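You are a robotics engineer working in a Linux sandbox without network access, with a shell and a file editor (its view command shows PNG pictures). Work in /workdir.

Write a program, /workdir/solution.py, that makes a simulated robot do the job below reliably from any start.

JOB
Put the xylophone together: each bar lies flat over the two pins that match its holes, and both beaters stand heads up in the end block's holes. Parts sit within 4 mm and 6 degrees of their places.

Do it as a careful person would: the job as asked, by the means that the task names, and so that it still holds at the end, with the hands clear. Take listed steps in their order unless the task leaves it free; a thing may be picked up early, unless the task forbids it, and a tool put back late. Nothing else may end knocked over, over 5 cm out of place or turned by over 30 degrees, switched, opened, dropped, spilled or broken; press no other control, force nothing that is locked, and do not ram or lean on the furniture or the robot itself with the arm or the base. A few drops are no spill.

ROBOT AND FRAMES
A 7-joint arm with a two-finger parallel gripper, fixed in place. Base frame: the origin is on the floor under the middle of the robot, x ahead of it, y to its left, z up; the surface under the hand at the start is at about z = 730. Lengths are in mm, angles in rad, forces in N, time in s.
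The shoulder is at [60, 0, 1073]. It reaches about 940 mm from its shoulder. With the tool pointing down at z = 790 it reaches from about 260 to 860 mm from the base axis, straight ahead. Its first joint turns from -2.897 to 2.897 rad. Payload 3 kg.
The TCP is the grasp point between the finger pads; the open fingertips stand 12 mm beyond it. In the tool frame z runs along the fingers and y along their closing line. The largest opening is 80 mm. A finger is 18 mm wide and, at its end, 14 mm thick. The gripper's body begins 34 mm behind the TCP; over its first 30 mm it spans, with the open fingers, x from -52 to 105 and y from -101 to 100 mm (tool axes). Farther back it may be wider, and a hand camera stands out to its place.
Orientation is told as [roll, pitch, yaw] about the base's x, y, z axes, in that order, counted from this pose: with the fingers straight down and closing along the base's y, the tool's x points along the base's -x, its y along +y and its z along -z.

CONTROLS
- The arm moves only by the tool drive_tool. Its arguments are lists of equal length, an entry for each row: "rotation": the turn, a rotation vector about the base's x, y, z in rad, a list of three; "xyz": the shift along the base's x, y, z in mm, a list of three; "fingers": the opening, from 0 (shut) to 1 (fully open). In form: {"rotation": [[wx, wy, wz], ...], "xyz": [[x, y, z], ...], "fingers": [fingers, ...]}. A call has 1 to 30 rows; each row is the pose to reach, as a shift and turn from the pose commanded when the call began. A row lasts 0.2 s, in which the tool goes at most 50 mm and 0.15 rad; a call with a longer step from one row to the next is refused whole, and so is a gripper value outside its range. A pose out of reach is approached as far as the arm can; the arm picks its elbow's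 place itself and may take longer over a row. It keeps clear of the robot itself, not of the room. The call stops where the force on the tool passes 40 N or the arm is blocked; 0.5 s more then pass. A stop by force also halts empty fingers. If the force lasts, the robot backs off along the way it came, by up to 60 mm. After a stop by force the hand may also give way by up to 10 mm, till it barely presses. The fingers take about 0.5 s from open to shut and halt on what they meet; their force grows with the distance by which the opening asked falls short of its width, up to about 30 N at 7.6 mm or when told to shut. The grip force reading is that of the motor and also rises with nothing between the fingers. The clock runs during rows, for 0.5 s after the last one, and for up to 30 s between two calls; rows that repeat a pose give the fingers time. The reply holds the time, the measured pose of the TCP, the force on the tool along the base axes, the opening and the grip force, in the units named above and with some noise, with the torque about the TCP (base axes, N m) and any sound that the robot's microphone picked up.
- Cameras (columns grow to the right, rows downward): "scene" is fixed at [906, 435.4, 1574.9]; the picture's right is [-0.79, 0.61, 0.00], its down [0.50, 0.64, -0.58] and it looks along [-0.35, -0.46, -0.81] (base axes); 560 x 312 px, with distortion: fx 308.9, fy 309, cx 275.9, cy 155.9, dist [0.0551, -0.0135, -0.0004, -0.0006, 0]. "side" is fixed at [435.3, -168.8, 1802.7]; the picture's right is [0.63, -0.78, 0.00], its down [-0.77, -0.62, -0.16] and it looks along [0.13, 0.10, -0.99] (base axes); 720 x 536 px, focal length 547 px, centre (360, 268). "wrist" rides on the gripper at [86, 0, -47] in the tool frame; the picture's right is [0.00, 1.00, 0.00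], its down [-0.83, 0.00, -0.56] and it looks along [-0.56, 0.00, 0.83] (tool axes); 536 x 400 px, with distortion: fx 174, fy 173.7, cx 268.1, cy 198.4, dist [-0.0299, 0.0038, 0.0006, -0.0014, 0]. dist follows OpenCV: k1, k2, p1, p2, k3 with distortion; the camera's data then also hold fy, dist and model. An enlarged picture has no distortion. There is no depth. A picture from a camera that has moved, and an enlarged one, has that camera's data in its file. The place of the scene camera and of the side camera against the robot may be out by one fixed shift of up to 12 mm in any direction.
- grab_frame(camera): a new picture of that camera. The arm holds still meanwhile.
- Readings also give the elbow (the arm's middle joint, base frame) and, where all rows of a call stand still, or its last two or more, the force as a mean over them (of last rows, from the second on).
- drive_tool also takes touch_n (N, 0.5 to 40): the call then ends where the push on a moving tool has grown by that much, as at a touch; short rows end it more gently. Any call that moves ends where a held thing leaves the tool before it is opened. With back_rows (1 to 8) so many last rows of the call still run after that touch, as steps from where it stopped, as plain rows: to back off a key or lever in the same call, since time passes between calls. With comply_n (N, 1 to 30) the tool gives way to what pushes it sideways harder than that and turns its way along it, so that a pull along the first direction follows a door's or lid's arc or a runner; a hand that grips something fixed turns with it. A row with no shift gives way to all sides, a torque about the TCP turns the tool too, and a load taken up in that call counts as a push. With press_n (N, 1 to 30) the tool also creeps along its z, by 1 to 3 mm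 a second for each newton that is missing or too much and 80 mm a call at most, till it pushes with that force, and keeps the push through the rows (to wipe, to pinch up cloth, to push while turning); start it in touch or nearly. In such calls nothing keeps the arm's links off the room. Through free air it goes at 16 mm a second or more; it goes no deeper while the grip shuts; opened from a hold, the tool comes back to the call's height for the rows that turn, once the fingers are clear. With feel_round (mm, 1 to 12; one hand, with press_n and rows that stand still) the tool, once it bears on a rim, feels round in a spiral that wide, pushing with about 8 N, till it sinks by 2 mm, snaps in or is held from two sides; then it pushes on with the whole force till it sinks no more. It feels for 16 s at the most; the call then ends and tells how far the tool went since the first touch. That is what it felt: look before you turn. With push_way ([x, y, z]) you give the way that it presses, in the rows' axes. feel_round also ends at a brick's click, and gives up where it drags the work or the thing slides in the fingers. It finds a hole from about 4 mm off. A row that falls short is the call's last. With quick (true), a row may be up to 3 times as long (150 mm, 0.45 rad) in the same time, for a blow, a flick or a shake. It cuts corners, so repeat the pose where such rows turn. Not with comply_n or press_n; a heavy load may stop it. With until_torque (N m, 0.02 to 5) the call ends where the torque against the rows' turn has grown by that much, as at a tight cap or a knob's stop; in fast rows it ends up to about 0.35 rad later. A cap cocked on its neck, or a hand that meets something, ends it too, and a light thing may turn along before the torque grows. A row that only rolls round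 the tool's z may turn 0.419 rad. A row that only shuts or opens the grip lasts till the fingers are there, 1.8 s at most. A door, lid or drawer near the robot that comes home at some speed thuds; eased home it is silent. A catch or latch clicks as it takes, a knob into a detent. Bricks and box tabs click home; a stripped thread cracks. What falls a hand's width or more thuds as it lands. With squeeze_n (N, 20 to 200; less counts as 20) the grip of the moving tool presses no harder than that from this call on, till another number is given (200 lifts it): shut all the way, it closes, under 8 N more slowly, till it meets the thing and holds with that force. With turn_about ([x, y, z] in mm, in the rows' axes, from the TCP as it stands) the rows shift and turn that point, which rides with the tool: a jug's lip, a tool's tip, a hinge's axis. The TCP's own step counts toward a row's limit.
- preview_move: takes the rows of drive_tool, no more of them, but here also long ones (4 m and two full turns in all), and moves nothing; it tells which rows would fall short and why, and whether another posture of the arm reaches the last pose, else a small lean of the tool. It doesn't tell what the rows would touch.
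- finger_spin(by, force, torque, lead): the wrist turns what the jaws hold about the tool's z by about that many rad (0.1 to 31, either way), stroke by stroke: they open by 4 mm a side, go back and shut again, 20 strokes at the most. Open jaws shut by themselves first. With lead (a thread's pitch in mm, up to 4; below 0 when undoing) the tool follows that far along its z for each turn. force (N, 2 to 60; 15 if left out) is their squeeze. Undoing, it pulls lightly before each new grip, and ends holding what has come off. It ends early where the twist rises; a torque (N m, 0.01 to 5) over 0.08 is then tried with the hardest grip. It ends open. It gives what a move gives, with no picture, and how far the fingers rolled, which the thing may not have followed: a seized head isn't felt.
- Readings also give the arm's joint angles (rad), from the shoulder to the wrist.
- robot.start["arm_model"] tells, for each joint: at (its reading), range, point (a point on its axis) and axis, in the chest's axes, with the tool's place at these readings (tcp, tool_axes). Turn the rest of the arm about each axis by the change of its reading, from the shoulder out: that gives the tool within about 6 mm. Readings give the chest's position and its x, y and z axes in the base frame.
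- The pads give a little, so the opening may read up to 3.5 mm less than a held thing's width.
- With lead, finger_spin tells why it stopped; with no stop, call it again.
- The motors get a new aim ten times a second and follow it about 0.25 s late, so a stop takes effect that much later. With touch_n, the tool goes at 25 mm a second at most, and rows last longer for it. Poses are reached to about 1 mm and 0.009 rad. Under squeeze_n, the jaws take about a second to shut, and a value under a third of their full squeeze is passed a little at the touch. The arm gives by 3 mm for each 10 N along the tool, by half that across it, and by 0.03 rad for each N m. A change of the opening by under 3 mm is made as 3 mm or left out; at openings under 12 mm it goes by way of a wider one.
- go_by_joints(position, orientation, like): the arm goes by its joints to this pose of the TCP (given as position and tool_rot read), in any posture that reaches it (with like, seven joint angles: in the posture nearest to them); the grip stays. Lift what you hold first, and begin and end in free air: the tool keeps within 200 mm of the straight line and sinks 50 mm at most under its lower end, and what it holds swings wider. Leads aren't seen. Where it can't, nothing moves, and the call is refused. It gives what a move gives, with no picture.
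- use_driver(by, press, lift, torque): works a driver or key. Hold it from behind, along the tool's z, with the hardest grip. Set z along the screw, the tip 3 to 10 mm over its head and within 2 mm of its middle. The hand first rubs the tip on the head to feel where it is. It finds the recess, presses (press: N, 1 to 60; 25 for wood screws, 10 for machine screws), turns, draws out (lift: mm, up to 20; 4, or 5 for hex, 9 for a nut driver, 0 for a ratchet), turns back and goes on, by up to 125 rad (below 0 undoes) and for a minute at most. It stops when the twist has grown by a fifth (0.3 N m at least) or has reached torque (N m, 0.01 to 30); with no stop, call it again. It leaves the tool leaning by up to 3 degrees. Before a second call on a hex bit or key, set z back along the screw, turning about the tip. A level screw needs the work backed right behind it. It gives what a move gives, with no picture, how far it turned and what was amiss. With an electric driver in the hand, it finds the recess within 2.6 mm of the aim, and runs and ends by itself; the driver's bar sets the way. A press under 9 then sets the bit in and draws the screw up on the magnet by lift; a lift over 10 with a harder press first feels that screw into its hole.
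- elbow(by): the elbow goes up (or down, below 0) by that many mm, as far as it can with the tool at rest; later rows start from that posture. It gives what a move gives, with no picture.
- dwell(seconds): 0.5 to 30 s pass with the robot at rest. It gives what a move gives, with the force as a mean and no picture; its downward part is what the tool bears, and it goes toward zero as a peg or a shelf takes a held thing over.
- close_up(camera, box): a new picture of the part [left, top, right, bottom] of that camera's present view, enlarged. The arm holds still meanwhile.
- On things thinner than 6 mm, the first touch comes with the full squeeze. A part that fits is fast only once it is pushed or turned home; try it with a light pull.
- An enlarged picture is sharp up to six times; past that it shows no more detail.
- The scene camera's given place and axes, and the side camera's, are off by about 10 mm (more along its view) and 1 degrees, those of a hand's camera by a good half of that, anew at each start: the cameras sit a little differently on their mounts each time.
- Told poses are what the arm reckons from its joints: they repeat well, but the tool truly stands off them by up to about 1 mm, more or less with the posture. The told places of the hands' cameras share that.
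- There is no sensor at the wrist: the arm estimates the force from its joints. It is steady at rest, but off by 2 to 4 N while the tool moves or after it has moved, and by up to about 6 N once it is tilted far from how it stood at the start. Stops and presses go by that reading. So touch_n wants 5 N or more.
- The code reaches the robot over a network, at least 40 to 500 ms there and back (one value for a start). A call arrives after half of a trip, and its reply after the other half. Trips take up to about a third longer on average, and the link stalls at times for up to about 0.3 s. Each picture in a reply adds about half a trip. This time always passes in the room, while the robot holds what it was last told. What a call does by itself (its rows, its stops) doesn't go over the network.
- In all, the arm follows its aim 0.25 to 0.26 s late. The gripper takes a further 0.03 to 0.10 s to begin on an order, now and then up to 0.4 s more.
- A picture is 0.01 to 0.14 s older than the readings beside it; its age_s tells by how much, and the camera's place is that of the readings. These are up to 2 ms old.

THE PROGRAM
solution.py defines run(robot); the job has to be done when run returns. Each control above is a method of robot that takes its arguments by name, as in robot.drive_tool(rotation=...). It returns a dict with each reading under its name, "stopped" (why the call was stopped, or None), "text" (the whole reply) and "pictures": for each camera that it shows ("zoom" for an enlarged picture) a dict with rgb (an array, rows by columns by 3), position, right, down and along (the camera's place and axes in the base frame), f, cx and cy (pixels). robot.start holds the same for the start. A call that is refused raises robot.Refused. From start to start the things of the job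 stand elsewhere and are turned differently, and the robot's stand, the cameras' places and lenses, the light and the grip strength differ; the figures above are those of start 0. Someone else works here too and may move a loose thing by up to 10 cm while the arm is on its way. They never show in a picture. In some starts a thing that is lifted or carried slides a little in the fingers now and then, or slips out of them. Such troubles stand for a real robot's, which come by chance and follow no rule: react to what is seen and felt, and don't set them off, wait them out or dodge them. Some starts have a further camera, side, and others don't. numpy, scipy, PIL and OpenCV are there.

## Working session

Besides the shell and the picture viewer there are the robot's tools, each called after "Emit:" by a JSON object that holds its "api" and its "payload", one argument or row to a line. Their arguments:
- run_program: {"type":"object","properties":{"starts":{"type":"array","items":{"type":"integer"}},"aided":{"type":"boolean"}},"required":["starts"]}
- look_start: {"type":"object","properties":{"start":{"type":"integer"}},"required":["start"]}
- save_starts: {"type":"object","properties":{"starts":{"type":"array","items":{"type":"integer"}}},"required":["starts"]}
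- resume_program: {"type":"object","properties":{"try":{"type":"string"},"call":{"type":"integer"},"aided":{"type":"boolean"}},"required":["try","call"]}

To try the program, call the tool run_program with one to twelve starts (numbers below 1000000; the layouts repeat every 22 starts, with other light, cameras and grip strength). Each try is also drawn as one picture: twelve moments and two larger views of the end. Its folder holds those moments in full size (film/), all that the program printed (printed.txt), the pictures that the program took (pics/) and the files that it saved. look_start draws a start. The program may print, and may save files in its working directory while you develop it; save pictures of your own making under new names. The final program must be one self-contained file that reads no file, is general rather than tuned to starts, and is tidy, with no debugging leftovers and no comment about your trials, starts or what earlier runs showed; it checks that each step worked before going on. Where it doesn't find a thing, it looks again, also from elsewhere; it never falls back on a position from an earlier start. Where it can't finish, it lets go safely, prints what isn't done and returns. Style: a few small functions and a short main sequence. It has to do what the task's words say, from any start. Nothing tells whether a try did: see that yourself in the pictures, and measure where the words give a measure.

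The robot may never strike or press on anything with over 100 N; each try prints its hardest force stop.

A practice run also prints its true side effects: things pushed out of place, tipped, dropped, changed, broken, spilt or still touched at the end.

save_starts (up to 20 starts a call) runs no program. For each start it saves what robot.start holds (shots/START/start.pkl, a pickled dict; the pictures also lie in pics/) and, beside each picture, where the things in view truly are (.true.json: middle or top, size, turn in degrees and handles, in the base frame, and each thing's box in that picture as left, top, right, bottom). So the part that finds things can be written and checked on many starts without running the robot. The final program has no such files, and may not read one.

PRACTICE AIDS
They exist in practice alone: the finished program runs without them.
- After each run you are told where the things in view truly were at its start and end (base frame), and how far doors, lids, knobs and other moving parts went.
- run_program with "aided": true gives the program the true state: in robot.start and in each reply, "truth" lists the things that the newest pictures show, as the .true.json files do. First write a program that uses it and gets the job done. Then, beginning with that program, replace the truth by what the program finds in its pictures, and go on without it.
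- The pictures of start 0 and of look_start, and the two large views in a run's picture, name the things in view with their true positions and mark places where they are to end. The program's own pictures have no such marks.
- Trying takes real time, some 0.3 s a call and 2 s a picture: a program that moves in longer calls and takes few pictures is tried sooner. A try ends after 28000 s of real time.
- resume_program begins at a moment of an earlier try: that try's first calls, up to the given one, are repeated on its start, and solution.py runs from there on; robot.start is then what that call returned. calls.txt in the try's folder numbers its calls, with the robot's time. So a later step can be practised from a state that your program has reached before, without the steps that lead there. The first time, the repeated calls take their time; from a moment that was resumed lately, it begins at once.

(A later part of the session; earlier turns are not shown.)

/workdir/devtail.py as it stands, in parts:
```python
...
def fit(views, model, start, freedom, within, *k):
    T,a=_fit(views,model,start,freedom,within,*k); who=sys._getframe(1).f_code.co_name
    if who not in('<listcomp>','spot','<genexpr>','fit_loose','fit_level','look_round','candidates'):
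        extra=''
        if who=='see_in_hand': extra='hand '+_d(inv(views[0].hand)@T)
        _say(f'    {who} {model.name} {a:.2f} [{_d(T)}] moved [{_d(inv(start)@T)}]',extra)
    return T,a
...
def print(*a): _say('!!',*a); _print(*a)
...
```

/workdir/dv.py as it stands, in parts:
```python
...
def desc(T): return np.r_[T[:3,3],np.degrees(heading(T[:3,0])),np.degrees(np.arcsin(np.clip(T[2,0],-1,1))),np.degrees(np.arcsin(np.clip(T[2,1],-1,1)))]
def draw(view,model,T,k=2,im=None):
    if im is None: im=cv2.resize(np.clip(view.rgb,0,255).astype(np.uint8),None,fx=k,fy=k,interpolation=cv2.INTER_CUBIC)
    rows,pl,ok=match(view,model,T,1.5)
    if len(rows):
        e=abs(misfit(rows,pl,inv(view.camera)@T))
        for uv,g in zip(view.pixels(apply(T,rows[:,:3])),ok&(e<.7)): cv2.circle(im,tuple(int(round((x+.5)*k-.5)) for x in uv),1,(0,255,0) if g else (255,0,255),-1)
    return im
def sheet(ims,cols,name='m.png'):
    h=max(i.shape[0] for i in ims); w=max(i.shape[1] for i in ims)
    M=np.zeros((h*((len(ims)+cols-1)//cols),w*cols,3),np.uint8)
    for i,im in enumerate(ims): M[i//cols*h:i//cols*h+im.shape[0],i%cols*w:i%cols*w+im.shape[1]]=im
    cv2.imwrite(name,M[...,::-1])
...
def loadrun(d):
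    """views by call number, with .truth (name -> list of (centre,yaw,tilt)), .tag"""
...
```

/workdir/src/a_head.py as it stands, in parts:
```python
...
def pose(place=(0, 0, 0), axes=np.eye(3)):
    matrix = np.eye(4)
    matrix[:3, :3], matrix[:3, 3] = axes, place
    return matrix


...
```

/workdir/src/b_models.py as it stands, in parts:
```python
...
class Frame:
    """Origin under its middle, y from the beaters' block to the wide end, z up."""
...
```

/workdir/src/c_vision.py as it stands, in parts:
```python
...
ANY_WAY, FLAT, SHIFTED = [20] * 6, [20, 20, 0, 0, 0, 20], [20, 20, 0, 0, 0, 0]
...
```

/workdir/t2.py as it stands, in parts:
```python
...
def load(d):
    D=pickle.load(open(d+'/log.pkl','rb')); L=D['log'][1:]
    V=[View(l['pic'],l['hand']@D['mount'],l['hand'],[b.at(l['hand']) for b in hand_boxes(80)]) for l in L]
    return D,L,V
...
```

Emit:
{"api": "run_program", "payload": {
  "starts": [7,14,16,21],
  "aided": true
}}

```text
start 7: the program ran to its end; ended at 736 s after 345 calls; force stops 0; side effects: none; picture: runs/023_start7/film.png
truly, at the start (base frame, mm): red xylophone bar middle [270.0, 645.0, 755.0], turned -45.0 degrees; orange xylophone bar middle [733.0, 274.0, 755.0], turned -45.0 degrees; yellow xylophone bar middle [362.0, 737.0, 755.0], turned -45.0 degrees; green xylophone bar middle [641.0, 182.0, 755.0], turned -45.0 degrees; teal xylophone bar middle [779.0, 320.0, 755.0], turned -45.0 degrees; blue xylophone bar middle [224.0, 599.0, 755.0], turned -45.0 degrees; purple xylophone bar middle [687.0, 228.0, 755.0], turned -45.0 degrees; pink xylophone bar middle [316.0, 691.0, 755.0], turned -45.0 degrees; xylophone beater middle [415.0, 776.0, 762.0], turned 45.0 degrees; xylophone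 beater middle [818.0, 374.0, 762.0], turned -135.0 degrees
truly, at the end (base frame, mm): red xylophone bar middle [438.0, 590.0, 788.0], turned -135.0 degrees; orange xylophone bar middle [465.0, 564.0, 788.0], turned 45.0 degrees; yellow xylophone bar middle [490.0, 538.0, 788.0], turned -135.0 degrees; green xylophone bar middle [517.0, 511.0, 788.0], turned 45.0 degrees; teal xylophone bar middle [542.0, 486.0, 788.0], turned 45.0 degrees; blue xylophone bar middle [568.0, 459.0, 788.0], turned -135.0 degrees; purple xylophone bar middle [595.0, 433.0, 788.0], turned 45.0 degrees; pink xylophone bar middle [621.0, 407.0, 788.0], turned -135.0 degrees; xylophone beater middle [628.0, 360.0, 830.0], turned -40.0 degrees; xylophone beater middle [668.0, 399.0, 830.0], turned 51.0 degrees; xylophone frame middle [535.0, 493.0, 774.0], turned -45.0 degrees; plywood board middle [521.0, 479.0, 746.0], turned -45.0 degrees; red t-shirt middle [945.0, 497.0, 761.0], its own corners (two of the hem, then the upper outer ends) [[949.0, 460.0, 731.0], [909.0, 510.0, 731.0], [866.0, 542.0, 731.0], [999.0, 496.0, 731.0]], the middle of its top edge [938.0, 521.0, 788.0], 20% lying open
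truly, parts that move: top right linen drawer slides from 0 (shut) to 304 (open) mm: 0 at the start, 0 to 0 on the way, 0 at the end
yellow bar: INJECTED drop at [361. 736. 785.]
red bar: INJECTED drop at [328. 626. 833.]
beater: INJECTED drop at [691. 358. 911.]
beater: it does not line up
the xylophone is together

start 14: the program ran to its end; ended at 1497 s after 665 calls; force stops 0; side effects: none; picture: runs/023_start14/film.png
truly, at the start (base frame, mm): red xylophone bar middle [547.0, 215.0, 755.0], turned -90.0 degrees; orange xylophone bar middle [612.0, -375.0, 755.0], turned -90.0 degrees; yellow xylophone bar middle [677.0, 215.0, 755.0], turned -90.0 degrees; green xylophone bar middle [482.0, -375.0, 755.0], turned -90.0 degrees; teal xylophone bar middle [677.0, -375.0, 755.0], turned -90.0 degrees; blue xylophone bar middle [482.0, 215.0, 755.0], turned -90.0 degrees; purple xylophone bar middle [547.0, -375.0, 755.0], turned -90.0 degrees; pink xylophone bar middle [612.0, 215.0, 755.0], turned -90.0 degrees; xylophone beater middle [743.0, 205.0, 762.0], turned 0.0 degrees; xylophone beater middle [743.0, -365.0, 762.0], turned 180.0 degrees; xylophone frame middle [627.0, -80.0, 774.0], turned -90.0 degrees; plywood board middle [607.0, -80.0, 746.0], turned -90.0 degrees
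truly, at the end (base frame, mm): red xylophone bar middle [627.0, 56.0, 788.0], turned -180.0 degrees; orange xylophone bar middle [627.0, 18.0, 788.0], turned 0.0 degrees; yellow xylophone bar middle [626.0, -18.0, 788.0], turned -180.0 degrees; green xylophone bar middle [627.0, -55.0, 788.0], turned 0.0 degrees; teal xylophone bar middle [626.0, -91.0, 788.0], turned 0.0 degrees; blue xylophone bar middle [626.0, -130.0, 788.0], turned 180.0 degrees; purple xylophone bar middle [627.0, -165.0, 788.0], turned 0.0 degrees; pink xylophone bar middle [627.0, -202.0, 788.0], turned -180.0 degrees; xylophone beater middle [655.0, -238.0, 830.0], turned -132.0 degrees; xylophone beater middle [599.0, -236.0, 830.0], turned 55.0 degrees; xylophone frame middle [627.0, -81.0, 774.0], turned -90.0 degrees; plywood board middle [607.0, -80.0, 746.0], turned -90.0 degrees; red t-shirt middle [919.0, -367.0, 761.0], its own corners (two of the hem, then the upper outer ends) [[896.0, -396.0, 731.0], [904.0, -333.0, 731.0], [895.0, -280.0, 731.0], [957.0, -406.0, 731.0]], the middle of its top edge [931.0, -346.0, 788.0], 20% lying open
truly, parts that move: top right linen drawer slides from 0 (shut) to 304 (open) mm: 0 at the start, 0 to 0 on the way, 0 at the end
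pink bar: INJECTED drop at [ 627. -203.  832.]
pink bar: it is not in its seat
pink bar: it is held askew
pink bar: it is held askew
pink bar: it is held askew
pink bar: it is held askew
pink bar: it is held askew
green bar: INJECTED drop at [ 482. -376.  785.]
orange bar: stopped in row 6: the held thing left the tool; the commanded pose is now the measured one
purple bar: INJECTED drop at [ 627. -166.  833.]
purple bar: it is not in its seat
teal bar: stopped in row 5: the held thing left the tool; the commanded pose is now the measured one
teal bar: stopped in row 5: the held thing left the tool; the commanded pose is now the measured one
yellow bar: it is held askew
red bar: the fingers do not get hold of it
red bar: the fingers do not get hold of it
red bar: the fingers do not get hold of it
red bar: the fingers do not get hold of it
red bar: the fingers do not get hold of it
red bar: the fingers do not get hold of it
red bar: the fingers do not get hold of it
beater: INJECTED drop at [627. -81. 835.]
the xylophone is together

start 16: the program ran to its end; ended at 6033 s after 2574 calls; force stops 5, the hardest at 112 N; side effects: none; picture: runs/023_start16/film.png
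truly, at the start (base frame, mm): red xylophone bar middle [597.0, 215.0, 755.0], turned -90.0 degrees; orange xylophone bar middle [662.0, -375.0, 755.0], turned -90.0 degrees; yellow xylophone bar middle [727.0, 215.0, 755.0], turned -90.0 degrees; green xylophone bar middle [532.0, -375.0, 755.0], turned -90.0 degrees; teal xylophone bar middle [727.0, -375.0, 755.0], turned -90.0 degrees; blue xylophone bar middle [532.0, 215.0, 755.0], turned -90.0 degrees; purple xylophone bar middle [597.0, -375.0, 755.0], turned -90.0 degrees; pink xylophone bar middle [662.0, 215.0, 755.0], turned -90.0 degrees; xylophone beater middle [793.0, 205.0, 762.0], turned 0.0 degrees; xylophone beater middle [793.0, -365.0, 762.0], turned 180.0 degrees
truly, at the end (base frame, mm): red xylophone bar middle [676.0, 60.0, 788.0], turned 180.0 degrees; orange xylophone bar middle [678.0, 22.0, 788.0], turned 0.0 degrees; yellow xylophone bar middle [677.0, -15.0, 788.0], turned 180.0 degrees; green xylophone bar middle [481.0, -201.0, 736.0], turned -92.0 degrees; teal xylophone bar middle [675.0, -88.0, 788.0], turned 0.0 degrees; blue xylophone bar middle [676.0, -126.0, 788.0], turned 180.0 degrees; purple xylophone bar middle [675.0, -164.0, 788.0], turned 0.0 degrees; pink xylophone bar middle [677.0, -200.0, 788.0], turned 180.0 degrees; xylophone beater middle [703.0, -236.0, 830.0], turned -100.0 degrees; xylophone beater middle [647.0, -236.0, 830.0], turned 45.0 degrees; xylophone frame middle [677.0, -78.0, 774.0], turned -90.0 degrees; plywood board middle [657.0, -80.0, 746.0], turned -90.0 degrees; red t-shirt middle [969.0, -367.0, 761.0], its own corners (two of the hem, then the upper outer ends) [[946.0, -396.0, 731.0], [954.0, -332.0, 731.0], [945.0, -280.0, 731.0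], [1007.0, -406.0, 731.0]], the middle of its top edge [981.0, -345.0, 788.0], 20% lying open; folded blue t-shirt middle [962.0, -551.0, 761.0], turned -91.0 degrees; folded yellow t-shirt middle [964.0, -557.0, 740.0], turned -92.0 degrees
truly, parts that move: top right linen drawer slides from 0 (shut) to 304 (open) mm: 0 at the start, 0 to 0 on the way, 0 at the end
eater: a pose is out of reach
beater: a pose is out of reach
beater: INJECTED drop at [ 674. -337.  835.]
beater: a pose is out of reach
beater: a pose is out of reach
beater: a pose is out of reach
beater: a pose is out of reach
beater: a pose is out of reach
beater: a pose is out of reach
beater: a pose is out of reach
green bar: the fingers do not get hold of it
green bar: the fingers do not get hold of it
green bar: the fingers do not get hold of it
green bar: the fingers do not get hold of it
green bar: the fingers do not get hold of it
green bar: the fingers do not get hold of it
green bar: the fingers do not get hold of it
yellow bar: the frame is lost
yellow bar: stopped in row 6: the held thing left the tool; the commanded pose is now the measured one
yellow bar: the frame is lost
yellow bar: the frame is lost
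yellow bar: the frame is lost
yellow bar: the frame is lost
yellow bar: the frame is lost
orange bar: the fingers do not get hold of it
orange bar: stopped in row 9: the force on the tool passed its limit at 112 N (the readings are from after the stop); the commanded pose is now the measured one
orange bar: stopped in row 7: the force on the tool passed its limit at 57 N (the readings are from after the stop); the commanded pose is now the measured one
orange bar: stopped in row 9: the force on the tool passed its limit at 47 N (the readings are from after the stop); the commanded pose is now the measured one
orange bar: stopped in row 6: the force on the tool passed its limit at 47 N (the readings are from after the stop); the commanded pose is now the measured one
orange bar: stopped in row 8: the force on the tool passed its limit at 68 N (the readings are from after the stop); the commanded pose is now the measured one
orange bar: there is no room to take it
beater: INJECTED drop at [793. 220. 812.]
green bar: the fingers do not get hold of it
green bar: the fingers do not get hold of it
green bar: the fingers do not get hold of it
green bar: the fingers do not get hold of it
green bar: the fingers do not get hold of it
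green bar: the fingers do not get hold of it
green bar: the fingers do not get hold of it
green bar: the fingers do not get hold of it
green bar: the fingers do not get hold of it
green bar: the fingers do not get hold of it
green bar: the fingers do not get hold of it
green bar: the fingers do not get hold of it
green bar: the fingers do not get hold of it
green bar: the fingers do not get hold of it
not done: green bar

start 21: the program ran to its end; ended at 1080 s after 464 calls; force stops 0; side effects: none; picture: runs/023_start21/film.png
truly, at the start (base frame, mm): red xylophone bar middle [547.0, 115.0, 755.0], turned -90.0 degrees; orange xylophone bar middle [612.0, -475.0, 755.0], turned -90.0 degrees; yellow xylophone bar middle [677.0, 115.0, 755.0], turned -90.0 degrees; green xylophone bar middle [482.0, -475.0, 755.0], turned -90.0 degrees; teal xylophone bar middle [677.0, -475.0, 755.0], turned -90.0 degrees; blue xylophone bar middle [482.0, 115.0, 755.0], turned -90.0 degrees; purple xylophone bar middle [547.0, -475.0, 755.0], turned -90.0 degrees; pink xylophone bar middle [612.0, 115.0, 755.0], turned -90.0 degrees; xylophone beater middle [743.0, 105.0, 762.0], turned 0.0 degrees; xylophone beater middle [743.0, -465.0, 762.0], turned 180.0 degrees; xylophone frame middle [627.0, -180.0, 774.0], turned -90.0 degrees; plywood board middle [607.0, -180.0, 746.0], turned -90.0 degrees
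truly, at the end (base frame, mm): red xylophone bar middle [627.0, -44.0, 788.0], turned 180.0 degrees; orange xylophone bar middle [628.0, -81.0, 788.0], turned 0.0 degrees; yellow xylophone bar middle [627.0, -117.0, 788.0], turned -180.0 degrees; green xylophone bar middle [627.0, -152.0, 788.0], turned 0.0 degrees; teal xylophone bar middle [627.0, -191.0, 788.0], turned 0.0 degrees; blue xylophone bar middle [627.0, -226.0, 788.0], turned -180.0 degrees; purple xylophone bar middle [626.0, -264.0, 788.0], turned 0.0 degrees; pink xylophone bar middle [627.0, -303.0, 788.0], turned 180.0 degrees; xylophone beater middle [655.0, -337.0, 830.0], turned -60.0 degrees; xylophone beater middle [599.0, -338.0, 830.0], turned 4.0 degrees; xylophone frame middle [627.0, -180.0, 774.0], turned -90.0 degrees; plywood board middle [607.0, -180.0, 746.0], turned -90.0 degrees; red t-shirt middle [919.0, -467.0, 761.0], its own corners (two of the hem, then the upper outer ends) [[896.0, -496.0, 731.0], [904.0, -432.0, 731.0], [895.0, -380.0, 731.0], [957.0, -506.0, 731.0]], the middle of its top edge [931.0, -445.0, 788.0], 20% lying open
truly, parts that move: top right linen drawer slides from 0 (shut) to 304 (open) mm: 0 at the start, 0 to 0 on the way, 0 at the end
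blue bar: INJECTED drop at [524.  17. 833.]
green bar: INJECTED drop at [ 482. -474.  815.]
purple bar: INJECTED drop at [ 627. -265.  832.]
purple bar: it is not in its seat
purple bar: it is held askew
yellow bar: INJECTED drop at [656.  16. 833.]
red bar: INJECTED drop at [616. -20. 833.]
red bar: it is held askew
beater: INJECTED drop at [ 638. -151.  833.]
beater: INJECTED drop at [ 615. -390.  927.]
beater: it is held askew
the xylophone is together
```

```bash
cd /workdir; cat > ev.sh <<'E'
#!/bin/bash
# ev.sh run pattern occurrence before after [filter-out]
f=/workdir/runs/$1/trace.txt; n=$(grep -n -E "$2" $f | sed -n "$3p" | cut -d: -f1)
sed -n "$((n-$4)),$((n+$5))p" $f | sed -e 's/drive_tool //; s/_drop_drive<//; s/xylophone //; s/the commanded pose.*//; s/stopped in row/STOP/; s/the force on the tool//' | grep -v -E "${6:-^$}" | cut -c1-175
E
chmod +x ev.sh; grep -n '^!!' runs/023_start16/trace.txt | cut -c1-70 | sed 's/^[0-9]*://' | uniq -c | head -24; ./ev.sh 023_start16 'frame is lost' 1 32 1 'TRUE'; echo; ./ev.sh 023_start16 'at 112 N' 1 28 1
```

```text
      1 !! green bar: INJECTED drop at [ 636. -146.  832.]
      1 !! green bar: it lay too near to something
      5 !! green bar: the fingers do not get hold of it
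      1 !! orange bar: it does not line up
      1 !! orange bar: there is no room to take it
      1 !! purple bar: INJECTED drop at [ 595. -376.  782.]
      2 !! teal bar: it does not line up
      1 !! teal bar: stopped in row 4: the held thing left the tool; the c
      4 !! teal bar: it does not line up
      6 !! yellow bar: it does not line up
      1 !! yellow bar: stopped in row 4: the held thing left the tool; th
      3 !! red bar: it does not line up
      7 !! green bar: the fingers do not get hold of it
      1 !! orange bar: there is no room to take it
      1 !! yellow bar: it does not line up
      1 !! yellow bar: the frame is lost
      4 !! yellow bar: it does not line up
      1 !! yellow bar: the frame is lost
      7 !! beater: a pose is out of reach
      1 !! beater: INJECTED drop at [ 674. -337.  835.]
      7 !! beater: a pose is out of reach
      7 !! green bar: the fingers do not get hold of it
      1 !! yellow bar: the frame is lost
      1 !! yellow bar: stopped in row 6: the held thing left the tool; th
    see_frame frame 0.71 [675.9 -77.2 740.9 -0.3 0.0 0.0] moved [-0.5 4.0 0.0 -0.6 0.0 0.0] 
1269 move<travel 9 t 2752.0 [676.2, -13.5, 836.8] [-0.5, -0.2, -0.8] w 24.0 q [2.2, -0.9, -2.2, 1.9, -0.9, 0.9, 0.5]  
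1270 look line_up<seat_bar<fit_part 161
    see_in_hand yellow bar 0.98 [676.1 -13.4 822.6 -0.2 0.1 -0.1] moved [0.0 0.0 -0.0 -0.0 0.0 0.0] hand 0.0 0.1 14.2 179.8 -0.6 0.0
    see_frame frame 0.52 [674.8 -80.5 740.9 0.7 0.0 0.0] moved [-1.1 -3.3 0.0 1.0 0.0 0.0] 
1271 move<travel 8 t 2754.5 [670.8, -73.5, 964.4] [-0.4, -0.7, -0.8] w 24.0 q [2.0, -0.7, -2.0, 1.9, -0.7, 1.1, 0.3]  
1272 look find_frame_again<line_up<seat_bar 161
    see_frame frame 0.65 [675.2 -77.1 740.9 -0.5 0.0 0.0] moved [-0.8 0.1 0.0 -0.2 0.0 0.0] 
    spot frame 0.65 [675.2 -77.1 740.9 -0.5 0.0 0.0]
1273 move<travel 9 t 2758.5 [669.8, -77.0, 963.6] [0.8, 1.0, -0.4] w 24.0 q [1.9, -0.8, -1.9, 1.9, -0.8, 1.1, -0.2]  
1274 look find_frame_again<line_up<seat_bar 161
    see_frame frame 0.72 [675.4 -77.4 740.9 -0.5 0.0 0.0] moved [-0.5 -0.3 0.0 -0.1 0.0 0.0] 
1275 move<travel 9 t 2761.2 [676.0, -14.2, 837.1] [-0.1, 0.6, -0.6] w 24.0 q [2.2, -0.9, -2.2, 1.9, -0.9, 0.9, 0.5]  
1276 look line_up<seat_bar<fit_part 161
    see_in_hand yellow bar 0.99 [675.8 -14.1 822.9 -0.4 -0.3 0.0] moved [0.0 0.0 -0.0 0.0 -0.0 0.0] hand 0.0 0.1 14.2 179.8 -0.5 0.0
    see_frame frame 0.47 [675.1 -80.5 740.9 0.9 0.0 0.0] moved [-0.3 -3.1 0.0 1.3 0.0 0.0] 
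1277 move<travel 8 t 2763.7 [670.3, -73.9, 964.4] [0.5, 0.3, -1.9] w 24.0 q [2.0, -0.7, -1.9, 1.9, -0.7, 1.1, 0.4]  
1278 look find_frame_again<line_up<seat_bar 161
    see_frame frame 0.64 [675.3 -77.4 740.9 -0.5 0.0 0.0] moved [-0.1 -0.0 0.0 -0.1 0.0 0.0] 
    spot frame 0.64 [675.3 -77.5 740.9 -0.5 0.0 0.0]
1279 move<travel 9 t 2767.7 [668.9, -77.2, 963.7] [-0.2, 1.0, -1.5] w 24.0 q [1.9, -0.8, -1.9, 1.9, -0.8, 1.1, -0.2]  
1280 look find_frame_again<line_up<seat_bar 161
    see_frame frame 0.65 [675.6 -76.8 740.9 -0.3 0.0 0.0] moved [0.2 0.6 0.0 0.1 0.0 0.0] 
    spot frame 0.65 [675.6 -76.8 740.9 -0.3 0.0 0.0]
1281 move<travel 14 t 2772.7 [673.3, -71.6, 963.9] [0.1, 0.6, -1.0] w 24.0 q [2.1, -0.6, -2.0, 1.9, -0.6, 1.0, 0.9]  
1282 look find_frame_again<line_up<seat_bar 161
    see_frame frame 0.60 [675.6 -79.3 740.9 -0.1 0.0 0.0] moved [0.2 -1.8 0.0 0.4 0.0 0.0] 
    spot frame 0.60 [675.6 -79.3 740.9 -0.1 0.0 0.0]
!! yellow bar: the frame is lost
1283 grip<recover 3 t 2775.5 [673.3, -71.6, 963.9] [0.1, 0.6, -1.0] w 24.0 q [2.1, -0.6, -2.0, 1.9, -0.6, 1.0, 0.9]  

2117 look survey<find_again<fit_part 161
2118 move<travel 10 t 4866.2 [567.2, 173.1, 933.0] [-0.6, 0.2, -0.5] w 38.0 q [2.2, -0.5, -1.9, 2.2, -0.6, 0.9, 0.8]  
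2119 look look_round<<genexpr><see_part 247
2120 move<travel 15 t 4873.4 [519.3, 167.7, 884.4] [-0.7, -0.3, -0.8] w 38.0 q [2.4, -0.3, -2.1, 2.4, -0.4, 0.6, 2.0]  
2121 look look_round<<genexpr><see_part 253
2122 move<travel 20 t 4878.3 [513.9, 197.4, 885.3] [-0.6, -0.5, -1.1] w 38.0 q [2.2, -0.6, -1.8, 2.4, -0.9, 0.8, 0.2]  
2123 move<travel 6 t 4880.2 [512.8, 203.7, 884.6] [-0.9, -0.6, -0.8] w 38.0 q [2.2, -0.7, -1.8, 2.3, -1.0, 0.9, -0.2]  
2124 look look_round<<genexpr><see_part 255
    ROUND orange bar False 0.59 511.2 208.5 758.4 89.7 -1.0 89.0
2125 move<travel 15 t 4889.4 [568.2, 164.5, 935.0] [-0.8, 0.2, -1.6] w 38.0 q [2.2, -0.5, -1.9, 2.2, -0.6, 0.9, 0.7]  
2126 look look_round<<genexpr><see_part 248
2127 move<travel 15 t 4896.6 [520.5, 183.8, 880.6] [0.7, 0.0, -2.3] w 38.0 q [2.5, -0.3, -2.2, 2.4, -0.5, 0.6, 2.0]  
2128 look look_round<<genexpr><see_part 256
2129 move<travel 20 t 4901.5 [514.7, 212.2, 880.3] [0.1, -0.9, -0.9] w 38.0 q [2.3, -0.7, -1.9, 2.3, -0.9, 0.8, 0.2]  
2130 move<travel 6 t 4903.4 [512.9, 218.8, 880.2] [-0.4, 0.4, -0.6] w 38.0 q [2.3, -0.7, -1.8, 2.3, -1.0, 0.9, -0.2]  
2131 look look_round<<genexpr><see_part 256
    ROUND orange bar True 0.73 510.1 194.9 766.1 89.6 -0.2 87.2
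2132 move<travel 6 t 4911.2 [508.2, 124.8, 846.5] [0.2, -0.1, -1.7] w 27.0 q [2.0, -0.7, -1.9, 2.4, -1.2, 0.8, -0.5]  
2133 move<pick_up 3 t 4912.5 [507.4, 124.7, 805.6] [-0.8, -0.3, -0.6] w 27.0 q [2.1, -0.8, -2.0, 2.4, -1.3, 0.7, -0.4]  
    GRASP -70.0 -0.0 15.5 -180.0 0.0 -90.0 lean [0.05, -0.0, -1.0] open 27
2134 feel_to<take_hold 7 t 4914.5 [508.9, 125.5, 781.7] [-1.0, 0.0, -0.7] w 27.0 q [2.2, -0.8, -2.1, 2.4, -1.3, 0.7, -0.4]  
2135 grip<take_hold 3 t 4916.0 [508.9, 125.5, 781.8] [-1.1, 0.1, -0.6] w 0.0 q [2.2, -0.8, -2.1, 2.4, -1.3, 0.7, -0.4]  
!! orange bar: the fingers do not get hold of it
2136 grip<recover 3 t 4917.4 [508.9, 125.5, 781.8] [-1.1, 0.0, -0.5] w 14.0 q [2.2, -0.8, -2.1, 2.4, -1.3, 0.7, -0.4]  
2137 back_off<recover 5 t 4919.1 [506.6, 125.2, 831.7] [-0.2, -0.1, -1.4] w 14.0 q [2.1, -0.7, -1.9, 2.4, -1.2, 0.8, -0.5]  
2138 dwell wait<recover<fit_part 0 t 4921.7 [506.7, 125.0, 831.5] [-0.2, -0.1, -1.4] w 14.0 q [2.1, -0.7, -1.9, 2.4, -1.2, 0.8, -0.5]  
2139 move<travel 17 t 4925.8 [485.6, 198.4, 986.0] [-0.8, -0.3, -1.2] w 14.0 q [1.8, -0.4, -1.3, 2.4, -0.5, 0.9, 0.8]  
2140 look survey<find_again<fit_part 161
2141 move<travel 12 t 4935.2 [634.1, 311.9, 912.0] [-0.5, -0.1, 1.4] w 14.0 q [1.2, 0.7, -0.8, 1.8, 0.5, 1.0, 0.2] STOP 9:  passed its limit at 112 N (the readings are from a 
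!! orange bar: STOP 9:  passed its limit at 112 N (the readings are from after the stop); 
```

```bash
cd /workdir; python - <<'E'
import pickle,numpy as np
st,log=pickle.load(open('runs/023_start16/log.pkl','rb'))
prev=None
for i,(n,k,r) in enumerate(log,1):
    if 'position' in r:
        if r['stopped'] and 'limit' in r['stopped']:
            print(i,'from',prev['position'],prev['joint angles'],prev['elbow']); print('   to',r['position'],r['tool_rot'],r['joint angles'],r['elbow'],r['contact_force']); print('   goal shift',np.round(k['xyz'][-1]),np.round(k['rotation'][-1],2), r['text'][:0])
        prev=r
print(log[2140][2]['text'][:900])
qs=[(i,r['joint angles'][0],r['joint angles'][2]) for i,(n,k,r) in enumerate(log,1) if 'position' in r]
print([(i,round(b,1)) for i,a,b in qs[::60]])
E
for d in runs/02[23]_*; do python - $d <<'E'
import pickle,sys,numpy as np
st,log=pickle.load(open(sys.argv[1]+'/log.pkl','rb'))
q=np.array([r['joint angles'] for n,k,r in log if 'position' in r]); print(sys.argv[1],q[:,2].min(),q[:,2].max(),np.round(q[::max(len(q)//10,1),2],1))
E
done
```

```text
2141 from [485.6, 198.4, 986.0] [1.752, -0.426, -1.295, 2.421, -0.525, 0.911, 0.819] [158.0, -94.1, 1370.0]
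   to [634.1, 311.9, 912.0] [-0.007, 0.012, 0.011] [1.161, 0.66, -0.768, 1.759, 0.546, 0.963, 0.159] [209.0, 198.2, 1285.9] [-0.5, -0.1, 1.4]
   goal shift [ 231.  174. -113.] [-0.  0.  0.] 
2147 from [723.0, 334.4, 936.5] [0.923, 0.878, -0.686, 1.274, 0.555, 1.182, 0.206] [273.2, 195.0, 1226.0]
   to [705.8, 352.3, 926.6] [0.045, -0.002, -0.506] [1.03, 0.874, -0.763, 1.374, 0.66, 1.11, 0.679] [253.1, 212.0, 1229.9] [-0.9, -0.6, -0.3]
   goal shift [-70.  96. -70.] [-0.  -0.  -1.3] 
2151 from [650.6, 213.4, 983.6] [1.133, 0.478, -0.878, 1.852, 0.41, 1.007, 0.077] [199.0, 147.1, 1328.8]
   to [739.4, 347.3, 912.2] [-0.004, -0.007, 0.009] [0.874, 0.979, -0.661, 1.145, 0.574, 1.189, 0.223] [289.9, 196.9, 1195.0] [-2.6, -4.7, 0.5]
   goal shift [ 91. 146. -79.] [ 0.01  0.   -0.  ] 
2159 from [735.4, 347.7, 921.9] [0.881, 0.955, -0.661, 1.162, 0.567, 1.199, 0.236] [287.2, 195.9, 1203.2]
   to [721.5, 346.7, 922.6] [-0.016, 0.009, -0.454] [0.939, 0.934, -0.712, 1.227, 0.593, 1.206, 0.67] [275.1, 202.9, 1211.0] [3.3, -6.2, -1.4]
   goal shift [-75.  70.  33.] [ 0.   0.  -1.3] 
2163 from [649.3, 215.4, 986.0] [1.091, 0.449, -0.829, 1.855, 0.393, 1.0, 0.082] [199.8, 137.9, 1333.9]
   to [713.8, 321.0, 911.4] [0.007, -0.002, 0.011] [0.929, 0.845, -0.656, 1.391, 0.548, 1.086, 0.169] [268.1, 194.0, 1234.0] [2.0, -1.0, 2.1]
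   goal shift [  91.  155. -114.] [-0.  0. -0.] 
time: 4935.2
position: [634.1, 311.9, 912.0]
tool_rot: [-0.007, 0.012, 0.011]
contact_force: [-0.5, -0.1, 1.4]
moment: [0.21, 0.11, 0.04]
gripper_width: 14.0
gripper_force: 0.0
joint angles: [1.161, 0.66, -0.768, 1.759, 0.546, 0.963, 0.159]
elbow: [209.0, 198.2, 1285.9]
joints allow a turn about the tool's z of: [2.094, -4.189]
chest position: [-0.1, 0.1, 1073.0]
chest axes: [[1.0, 0.0, 0.0001], [0.0, 1.0, 0.0], [-0.0001, 0.0, 1.0]]
stops so far: 1, the hardest at 112 N
stopped in row 9: the force on the tool passed its limit at 112 N (the readings are from after the stop); the commanded pose is now the measured one
[(2, -0.4), (98, -1.0), (177, -2.5), (266, -1.9), (364, -2.0), (450, -2.0), (544, -2.2), (638, -1.9), (728, -2.1), (820, -2.3), (910, -1.9), (1008, -1.8), (1089, -1.3), (1174, -2.1), (1265, -1.9), (1358, -2.0), (1452, -2.1), (1543, -2.1), (1624, -1.9), (1705, -1.8), (1794, -1.9), (1874, -2.4), (1954, -2.0), (2037, -2.2), (2125, -1.9), (2210, -0.6), (2297, -2.2), (2377, -0.8), (2471, -0.8), (2556, -2.2)]
runs/022_start10 -0.761 0.133 [-0.2 -0.4 -0.5 -0.7 -0.6 -0.1 -0.1 -0.2 -0.5 -0.2 -0.2]
runs/022_start11 -1.04 -0.119 [-0.4 -0.2 -0.5 -0.7 -0.8 -0.5 -0.8 -0.2 -0.5 -0.7 -0.8]
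runs/022_start12 -0.869 0.279 [-0.3 -0.6 -0.7 -0.1 -0.5 -0.4 -0.7 -0.2 -0.1 -0.2 -0.1]
runs/022_start6 -0.379 0.597 [ 0.3  0.1 -0.1  0.2  0.1  0.5  0.5  0.6  0.1 -0.3  0.1]
runs/023_start14 -0.559 0.663 [ 0.3  0.3  0.1 -0.3 -0.1 -0.5 -0.1  0.3  0.5  0.1 -0. ]
runs/023_start16 -2.857 -0.166 [-0.4 -2.4 -1.8 -2.3 -1.7 -2.  -2.  -2.  -1.5 -2.  -2.1]
runs/023_start21 -2.103 0.424 [-0.7 -0.7 -0.8 -0.8 -0.1 -0.4 -0.6 -0.6 -0.8 -1.4]
runs/023_start7 -0.677 0.204 [-0.2 -0.4 -0.6 -0.3  0.  -0.  -0.1  0.  -0.5  0.1 -0.3]
```

View /workdir/runs/023_start16/film.png

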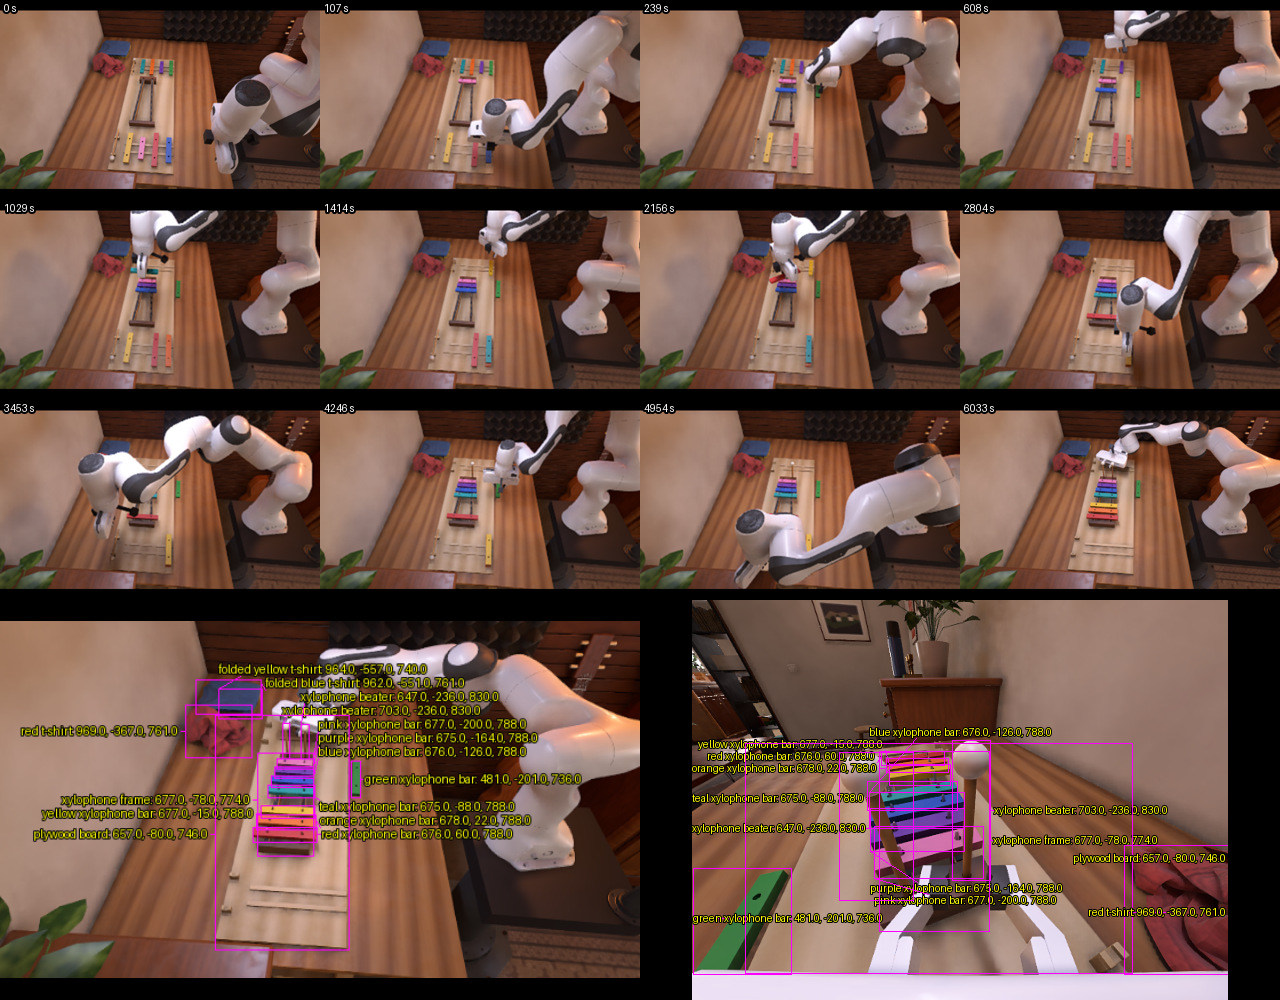

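```bash
cd /workdir; for d in runs/01[34]_*; do python - $d <<'E'
import pickle,sys,numpy as np
st,log=pickle.load(open(sys.argv[1]+'/log.pkl','rb'))
q=np.array([r['joint angles'] for n,k,r in log if 'position' in r]); print(sys.argv[1][5:],q[:,2].min(),q[:,2].max(),st['position'],st['joint angles'][:3],end=' | ')
E
done; echo; grep -E 'MOUNT|FRAME' runs/023_start16/trace.txt; ./ev.sh 023_start16 'teal bar: it does not line up' 1 14 0 TRUE; grep -n 'see_frame' runs/023_start16/trace.txt | head -12 | cut -c1-120; ./ev.sh 023_start16 'lay too near' 1 8 0
cat > t24.py <<'E'
from dv import *
V,tags,m,F=loadrun('runs/023_start16'); ims=[]
fr=Frame(); fr.where=F
ns=[n for n in tags if tags[n].startswith('line_up')]
for n,fit_ in ((ns[0],[]),(1270,[0,1,2,3,7])):
    fr.fitted={BARL[i] for i in fit_}; v=V[n]
    T,s=fit([v],fr,F,FLAT,4); T2,s2=fit([v],fr,T,ANY_WAY,4); print(n,s,desc(T),s2,desc(T2)); ims.append(draw(v,fr,T,2))
sheet(ims,2)
E
python t24.py
```

```text
013_start1 -0.925 -0.079 [387.9, 139.6, 1060.8] [0.38, -0.592, 0.023] | 013_start2 -0.637 0.426 [513.7, 34.0, 1092.7] [0.049, -0.293, 0.024] | 013_start21 -2.231 -0.03 [385.4, -294.5, 1022.5] [0.131, -0.396, -0.841] | 013_start3 -0.731 0.222 [417.1, 60.4, 1041.2] [0.168, -0.545, -0.002] | 013_start5 -0.588 0.464 [472.6, -75.5, 1039.3] [-0.161, -0.349, -0.019] | 013_start7 -0.719 0.368 [194.3, 433.7, 1062.4] [1.262, -0.269, 0.007] | 013_start8 -1.018 0.853 [528.4, 51.5, 1023.1] [0.108, -0.168, 0.002] | 013_start9 -0.613 1.101 [315.8, 442.1, 1100.8] [1.038, -0.131, 0.007] | 014_start21 -1.206 -0.284 [385.4, -294.5, 1022.5] [0.131, -0.396, -0.841] | 014_start7 -0.712 0.414 [194.3, 433.7, 1062.4] [1.262, -0.269, 0.007] | 014_start8 -0.663 0.113 [528.4, 51.5, 1023.1] [0.108, -0.168, 0.002] | 
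    MOUNT [92.35, -3.63, -46.21] [-0.46865, -0.48128, 1.52298]
    FRAME 677.0 -80.8 740.9 -0.1 0.0 0.0 [0.81, 0.88, 0.91, 0.9, 0.91, 0.77, 0.85]
    see_frame frame 0.65 [675.6 -77.6 740.9 -0.1 0.0 0.0] moved [-0.2 0.6 0.0 0.0 0.0 0.0] 
    spot frame 0.65 [675.6 -77.6 740.9 -0.1 0.0 0.0]
305 move<travel 9 t 697.4 [669.7, -78.1, 963.8] [-0.3, -0.1, -0.1] w 24.0 q [1.9, -0.9, -1.8, 1.9, -0.9, 1.2, -0.2]  
306 look find_frame_again<line_up<seat_bar 161
    see_frame frame 0.71 [675.7 -78.3 740.9 -0.1 0.0 0.0] moved [-0.0 -0.2 0.0 0.0 0.0 0.0] 
307 move<travel 9 t 700.0 [674.8, -88.9, 833.3] [-1.0, -1.1, -0.5] w 24.0 q [2.1, -1.0, -2.1, 1.9, -1.0, 1.0, 0.5]  
308 look line_up<seat_bar<fit_part 161
    see_in_hand teal bar 0.98 [675.2 -88.8 819.9 -0.2 -0.2 0.1] moved [-0.1 -0.0 -3.5 0.0 -0.1 0.0] hand -0.4 0.1 13.4 179.8 0.1 -0.0
    see_frame frame 0.47 [675.4 -79.8 740.9 0.2 0.0 0.0] moved [-0.3 -1.5 0.0 0.3 0.0 0.0] 
309 move<travel 7 t 702.4 [671.3, -74.5, 964.4] [-0.2, -0.4, -0.3] w 24.0 q [1.9, -0.8, -1.9, 1.9, -0.8, 1.2, 0.4]  
310 look find_frame_again<line_up<seat_bar 161
    see_frame frame 0.68 [675.3 -77.8 740.9 -0.4 0.0 0.0] moved [-0.3 0.6 0.0 -0.2 0.0 0.0] 
!! teal bar: it does not line up
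90:    see_frame frame 0.88 [677.4 -80.8 740.9 -0.1 0.0 0.0] moved [0.4 -0.0 0.0 0.0 0.0 0.0] 
111:    see_frame frame 0.78 [677.2 -80.9 740.9 -0.1 0.0 0.0] moved [-0.2 -0.1 0.0 -0.0 0.0 0.0] 
265:    see_frame frame 0.53 [675.4 -82.1 740.9 -0.2 0.0 0.0] moved [-1.7 -1.2 0.0 -0.2 0.0 0.0] 
269:    see_frame frame 0.64 [675.2 -79.4 740.9 -0.3 0.0 0.0] moved [-2.0 1.5 0.0 -0.3 0.0 0.0] 
274:    see_frame frame 0.74 [675.9 -79.0 740.9 -0.4 0.0 0.0] moved [-1.3 1.9 0.0 -0.3 0.0 0.0] 
279:    see_frame frame 0.58 [675.1 -82.4 740.9 -0.1 0.0 0.0] moved [-0.7 -3.4 0.0 0.3 0.0 0.0] 
283:    see_frame frame 0.67 [675.5 -78.8 740.9 -0.3 0.0 0.0] moved [-0.3 0.2 0.0 0.1 0.0 0.0] 
287:    see_frame frame 0.56 [675.1 -82.3 740.9 -0.2 0.0 0.0] moved [-0.4 -3.4 0.0 0.1 0.0 0.0] 
291:    see_frame frame 0.62 [675.3 -77.9 740.9 -0.1 0.0 0.0] moved [-0.3 0.9 0.0 0.1 0.0 0.0] 
296:    see_frame frame 0.73 [675.8 -78.9 740.9 -0.2 0.0 0.0] moved [0.2 -0.1 0.0 0.1 0.0 0.0] 
301:    see_frame frame 0.58 [675.0 -82.2 740.9 -0.2 0.0 0.0] moved [-0.7 -3.3 0.0 -0.0 0.0 0.0] 
305:    see_frame frame 0.68 [675.3 -79.1 740.9 -0.3 0.0 0.0] moved [-0.5 -0.2 0.0 -0.2 0.0 0.0] 
84 move<travel 20 t 172.1 [586.4, -200.2, 876.0] [0.3, 0.2, 0.5] w 14.0 q [0.2, 0.4, -0.6, 2.2, 0.3, 0.7, -1.4]  
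85 move<travel 6 t 173.9 [584.3, -194.7, 876.1] [0.4, 0.2, -0.1] w 14.0 q [0.1, 0.4, -0.5, 2.2, 0.3, 0.6, -1.9]  
86 look look_round<<genexpr><see_part 310
    ROUND green bar True 0.94 583.3 -212.7 747.5 101.6 -0.0 -2.9
87 move<travel 14 t 188.2 [582.5, -212.7, 786.1] [0.6, 0.6, -0.1] w 0.0 q [0.2, 0.6, -0.5, 2.1, 0.6, 0.6, -1.0]  
88 feel_to<draw_clear 15 t 191.4 [583.4, -213.5, 768.1] [-0.1, 0.0, 0.7] w 0.0 q [0.2, 0.7, -0.5, 2.1, 0.7, 0.5, -1.1] STOP 12:  changed by as much as was asked; the commanded
89 draw_clear<plan_grasp 20 t 196.1 [506.4, -198.2, 767.7] [2.5, -0.3, 6.2] w 0.0 q [0.2, 0.5, -0.5, 2.4, 0.7, 0.4, -1.1]  
90 move<draw_clear 6 t 197.9 [504.4, -197.7, 804.8] [-0.1, -0.9, 0.6] w 0.0 q [0.3, 0.4, -0.6, 2.4, 0.6, 0.4, -1.1]  
!! green bar: it lay too near to something
46 0.7888198757763976 [677.41 -80.8  740.9   -0.05   0.     0.  ] 0.8125 [677.05 -80.65 741.61   0.02   0.18   0.11]
1270 0.4114583333333333 [674.87 -80.41 740.9    0.72   0.     0.  ] 0.711340206185567 [675.81 -78.57 738.68  -0.41  -0.    -0.06]
```

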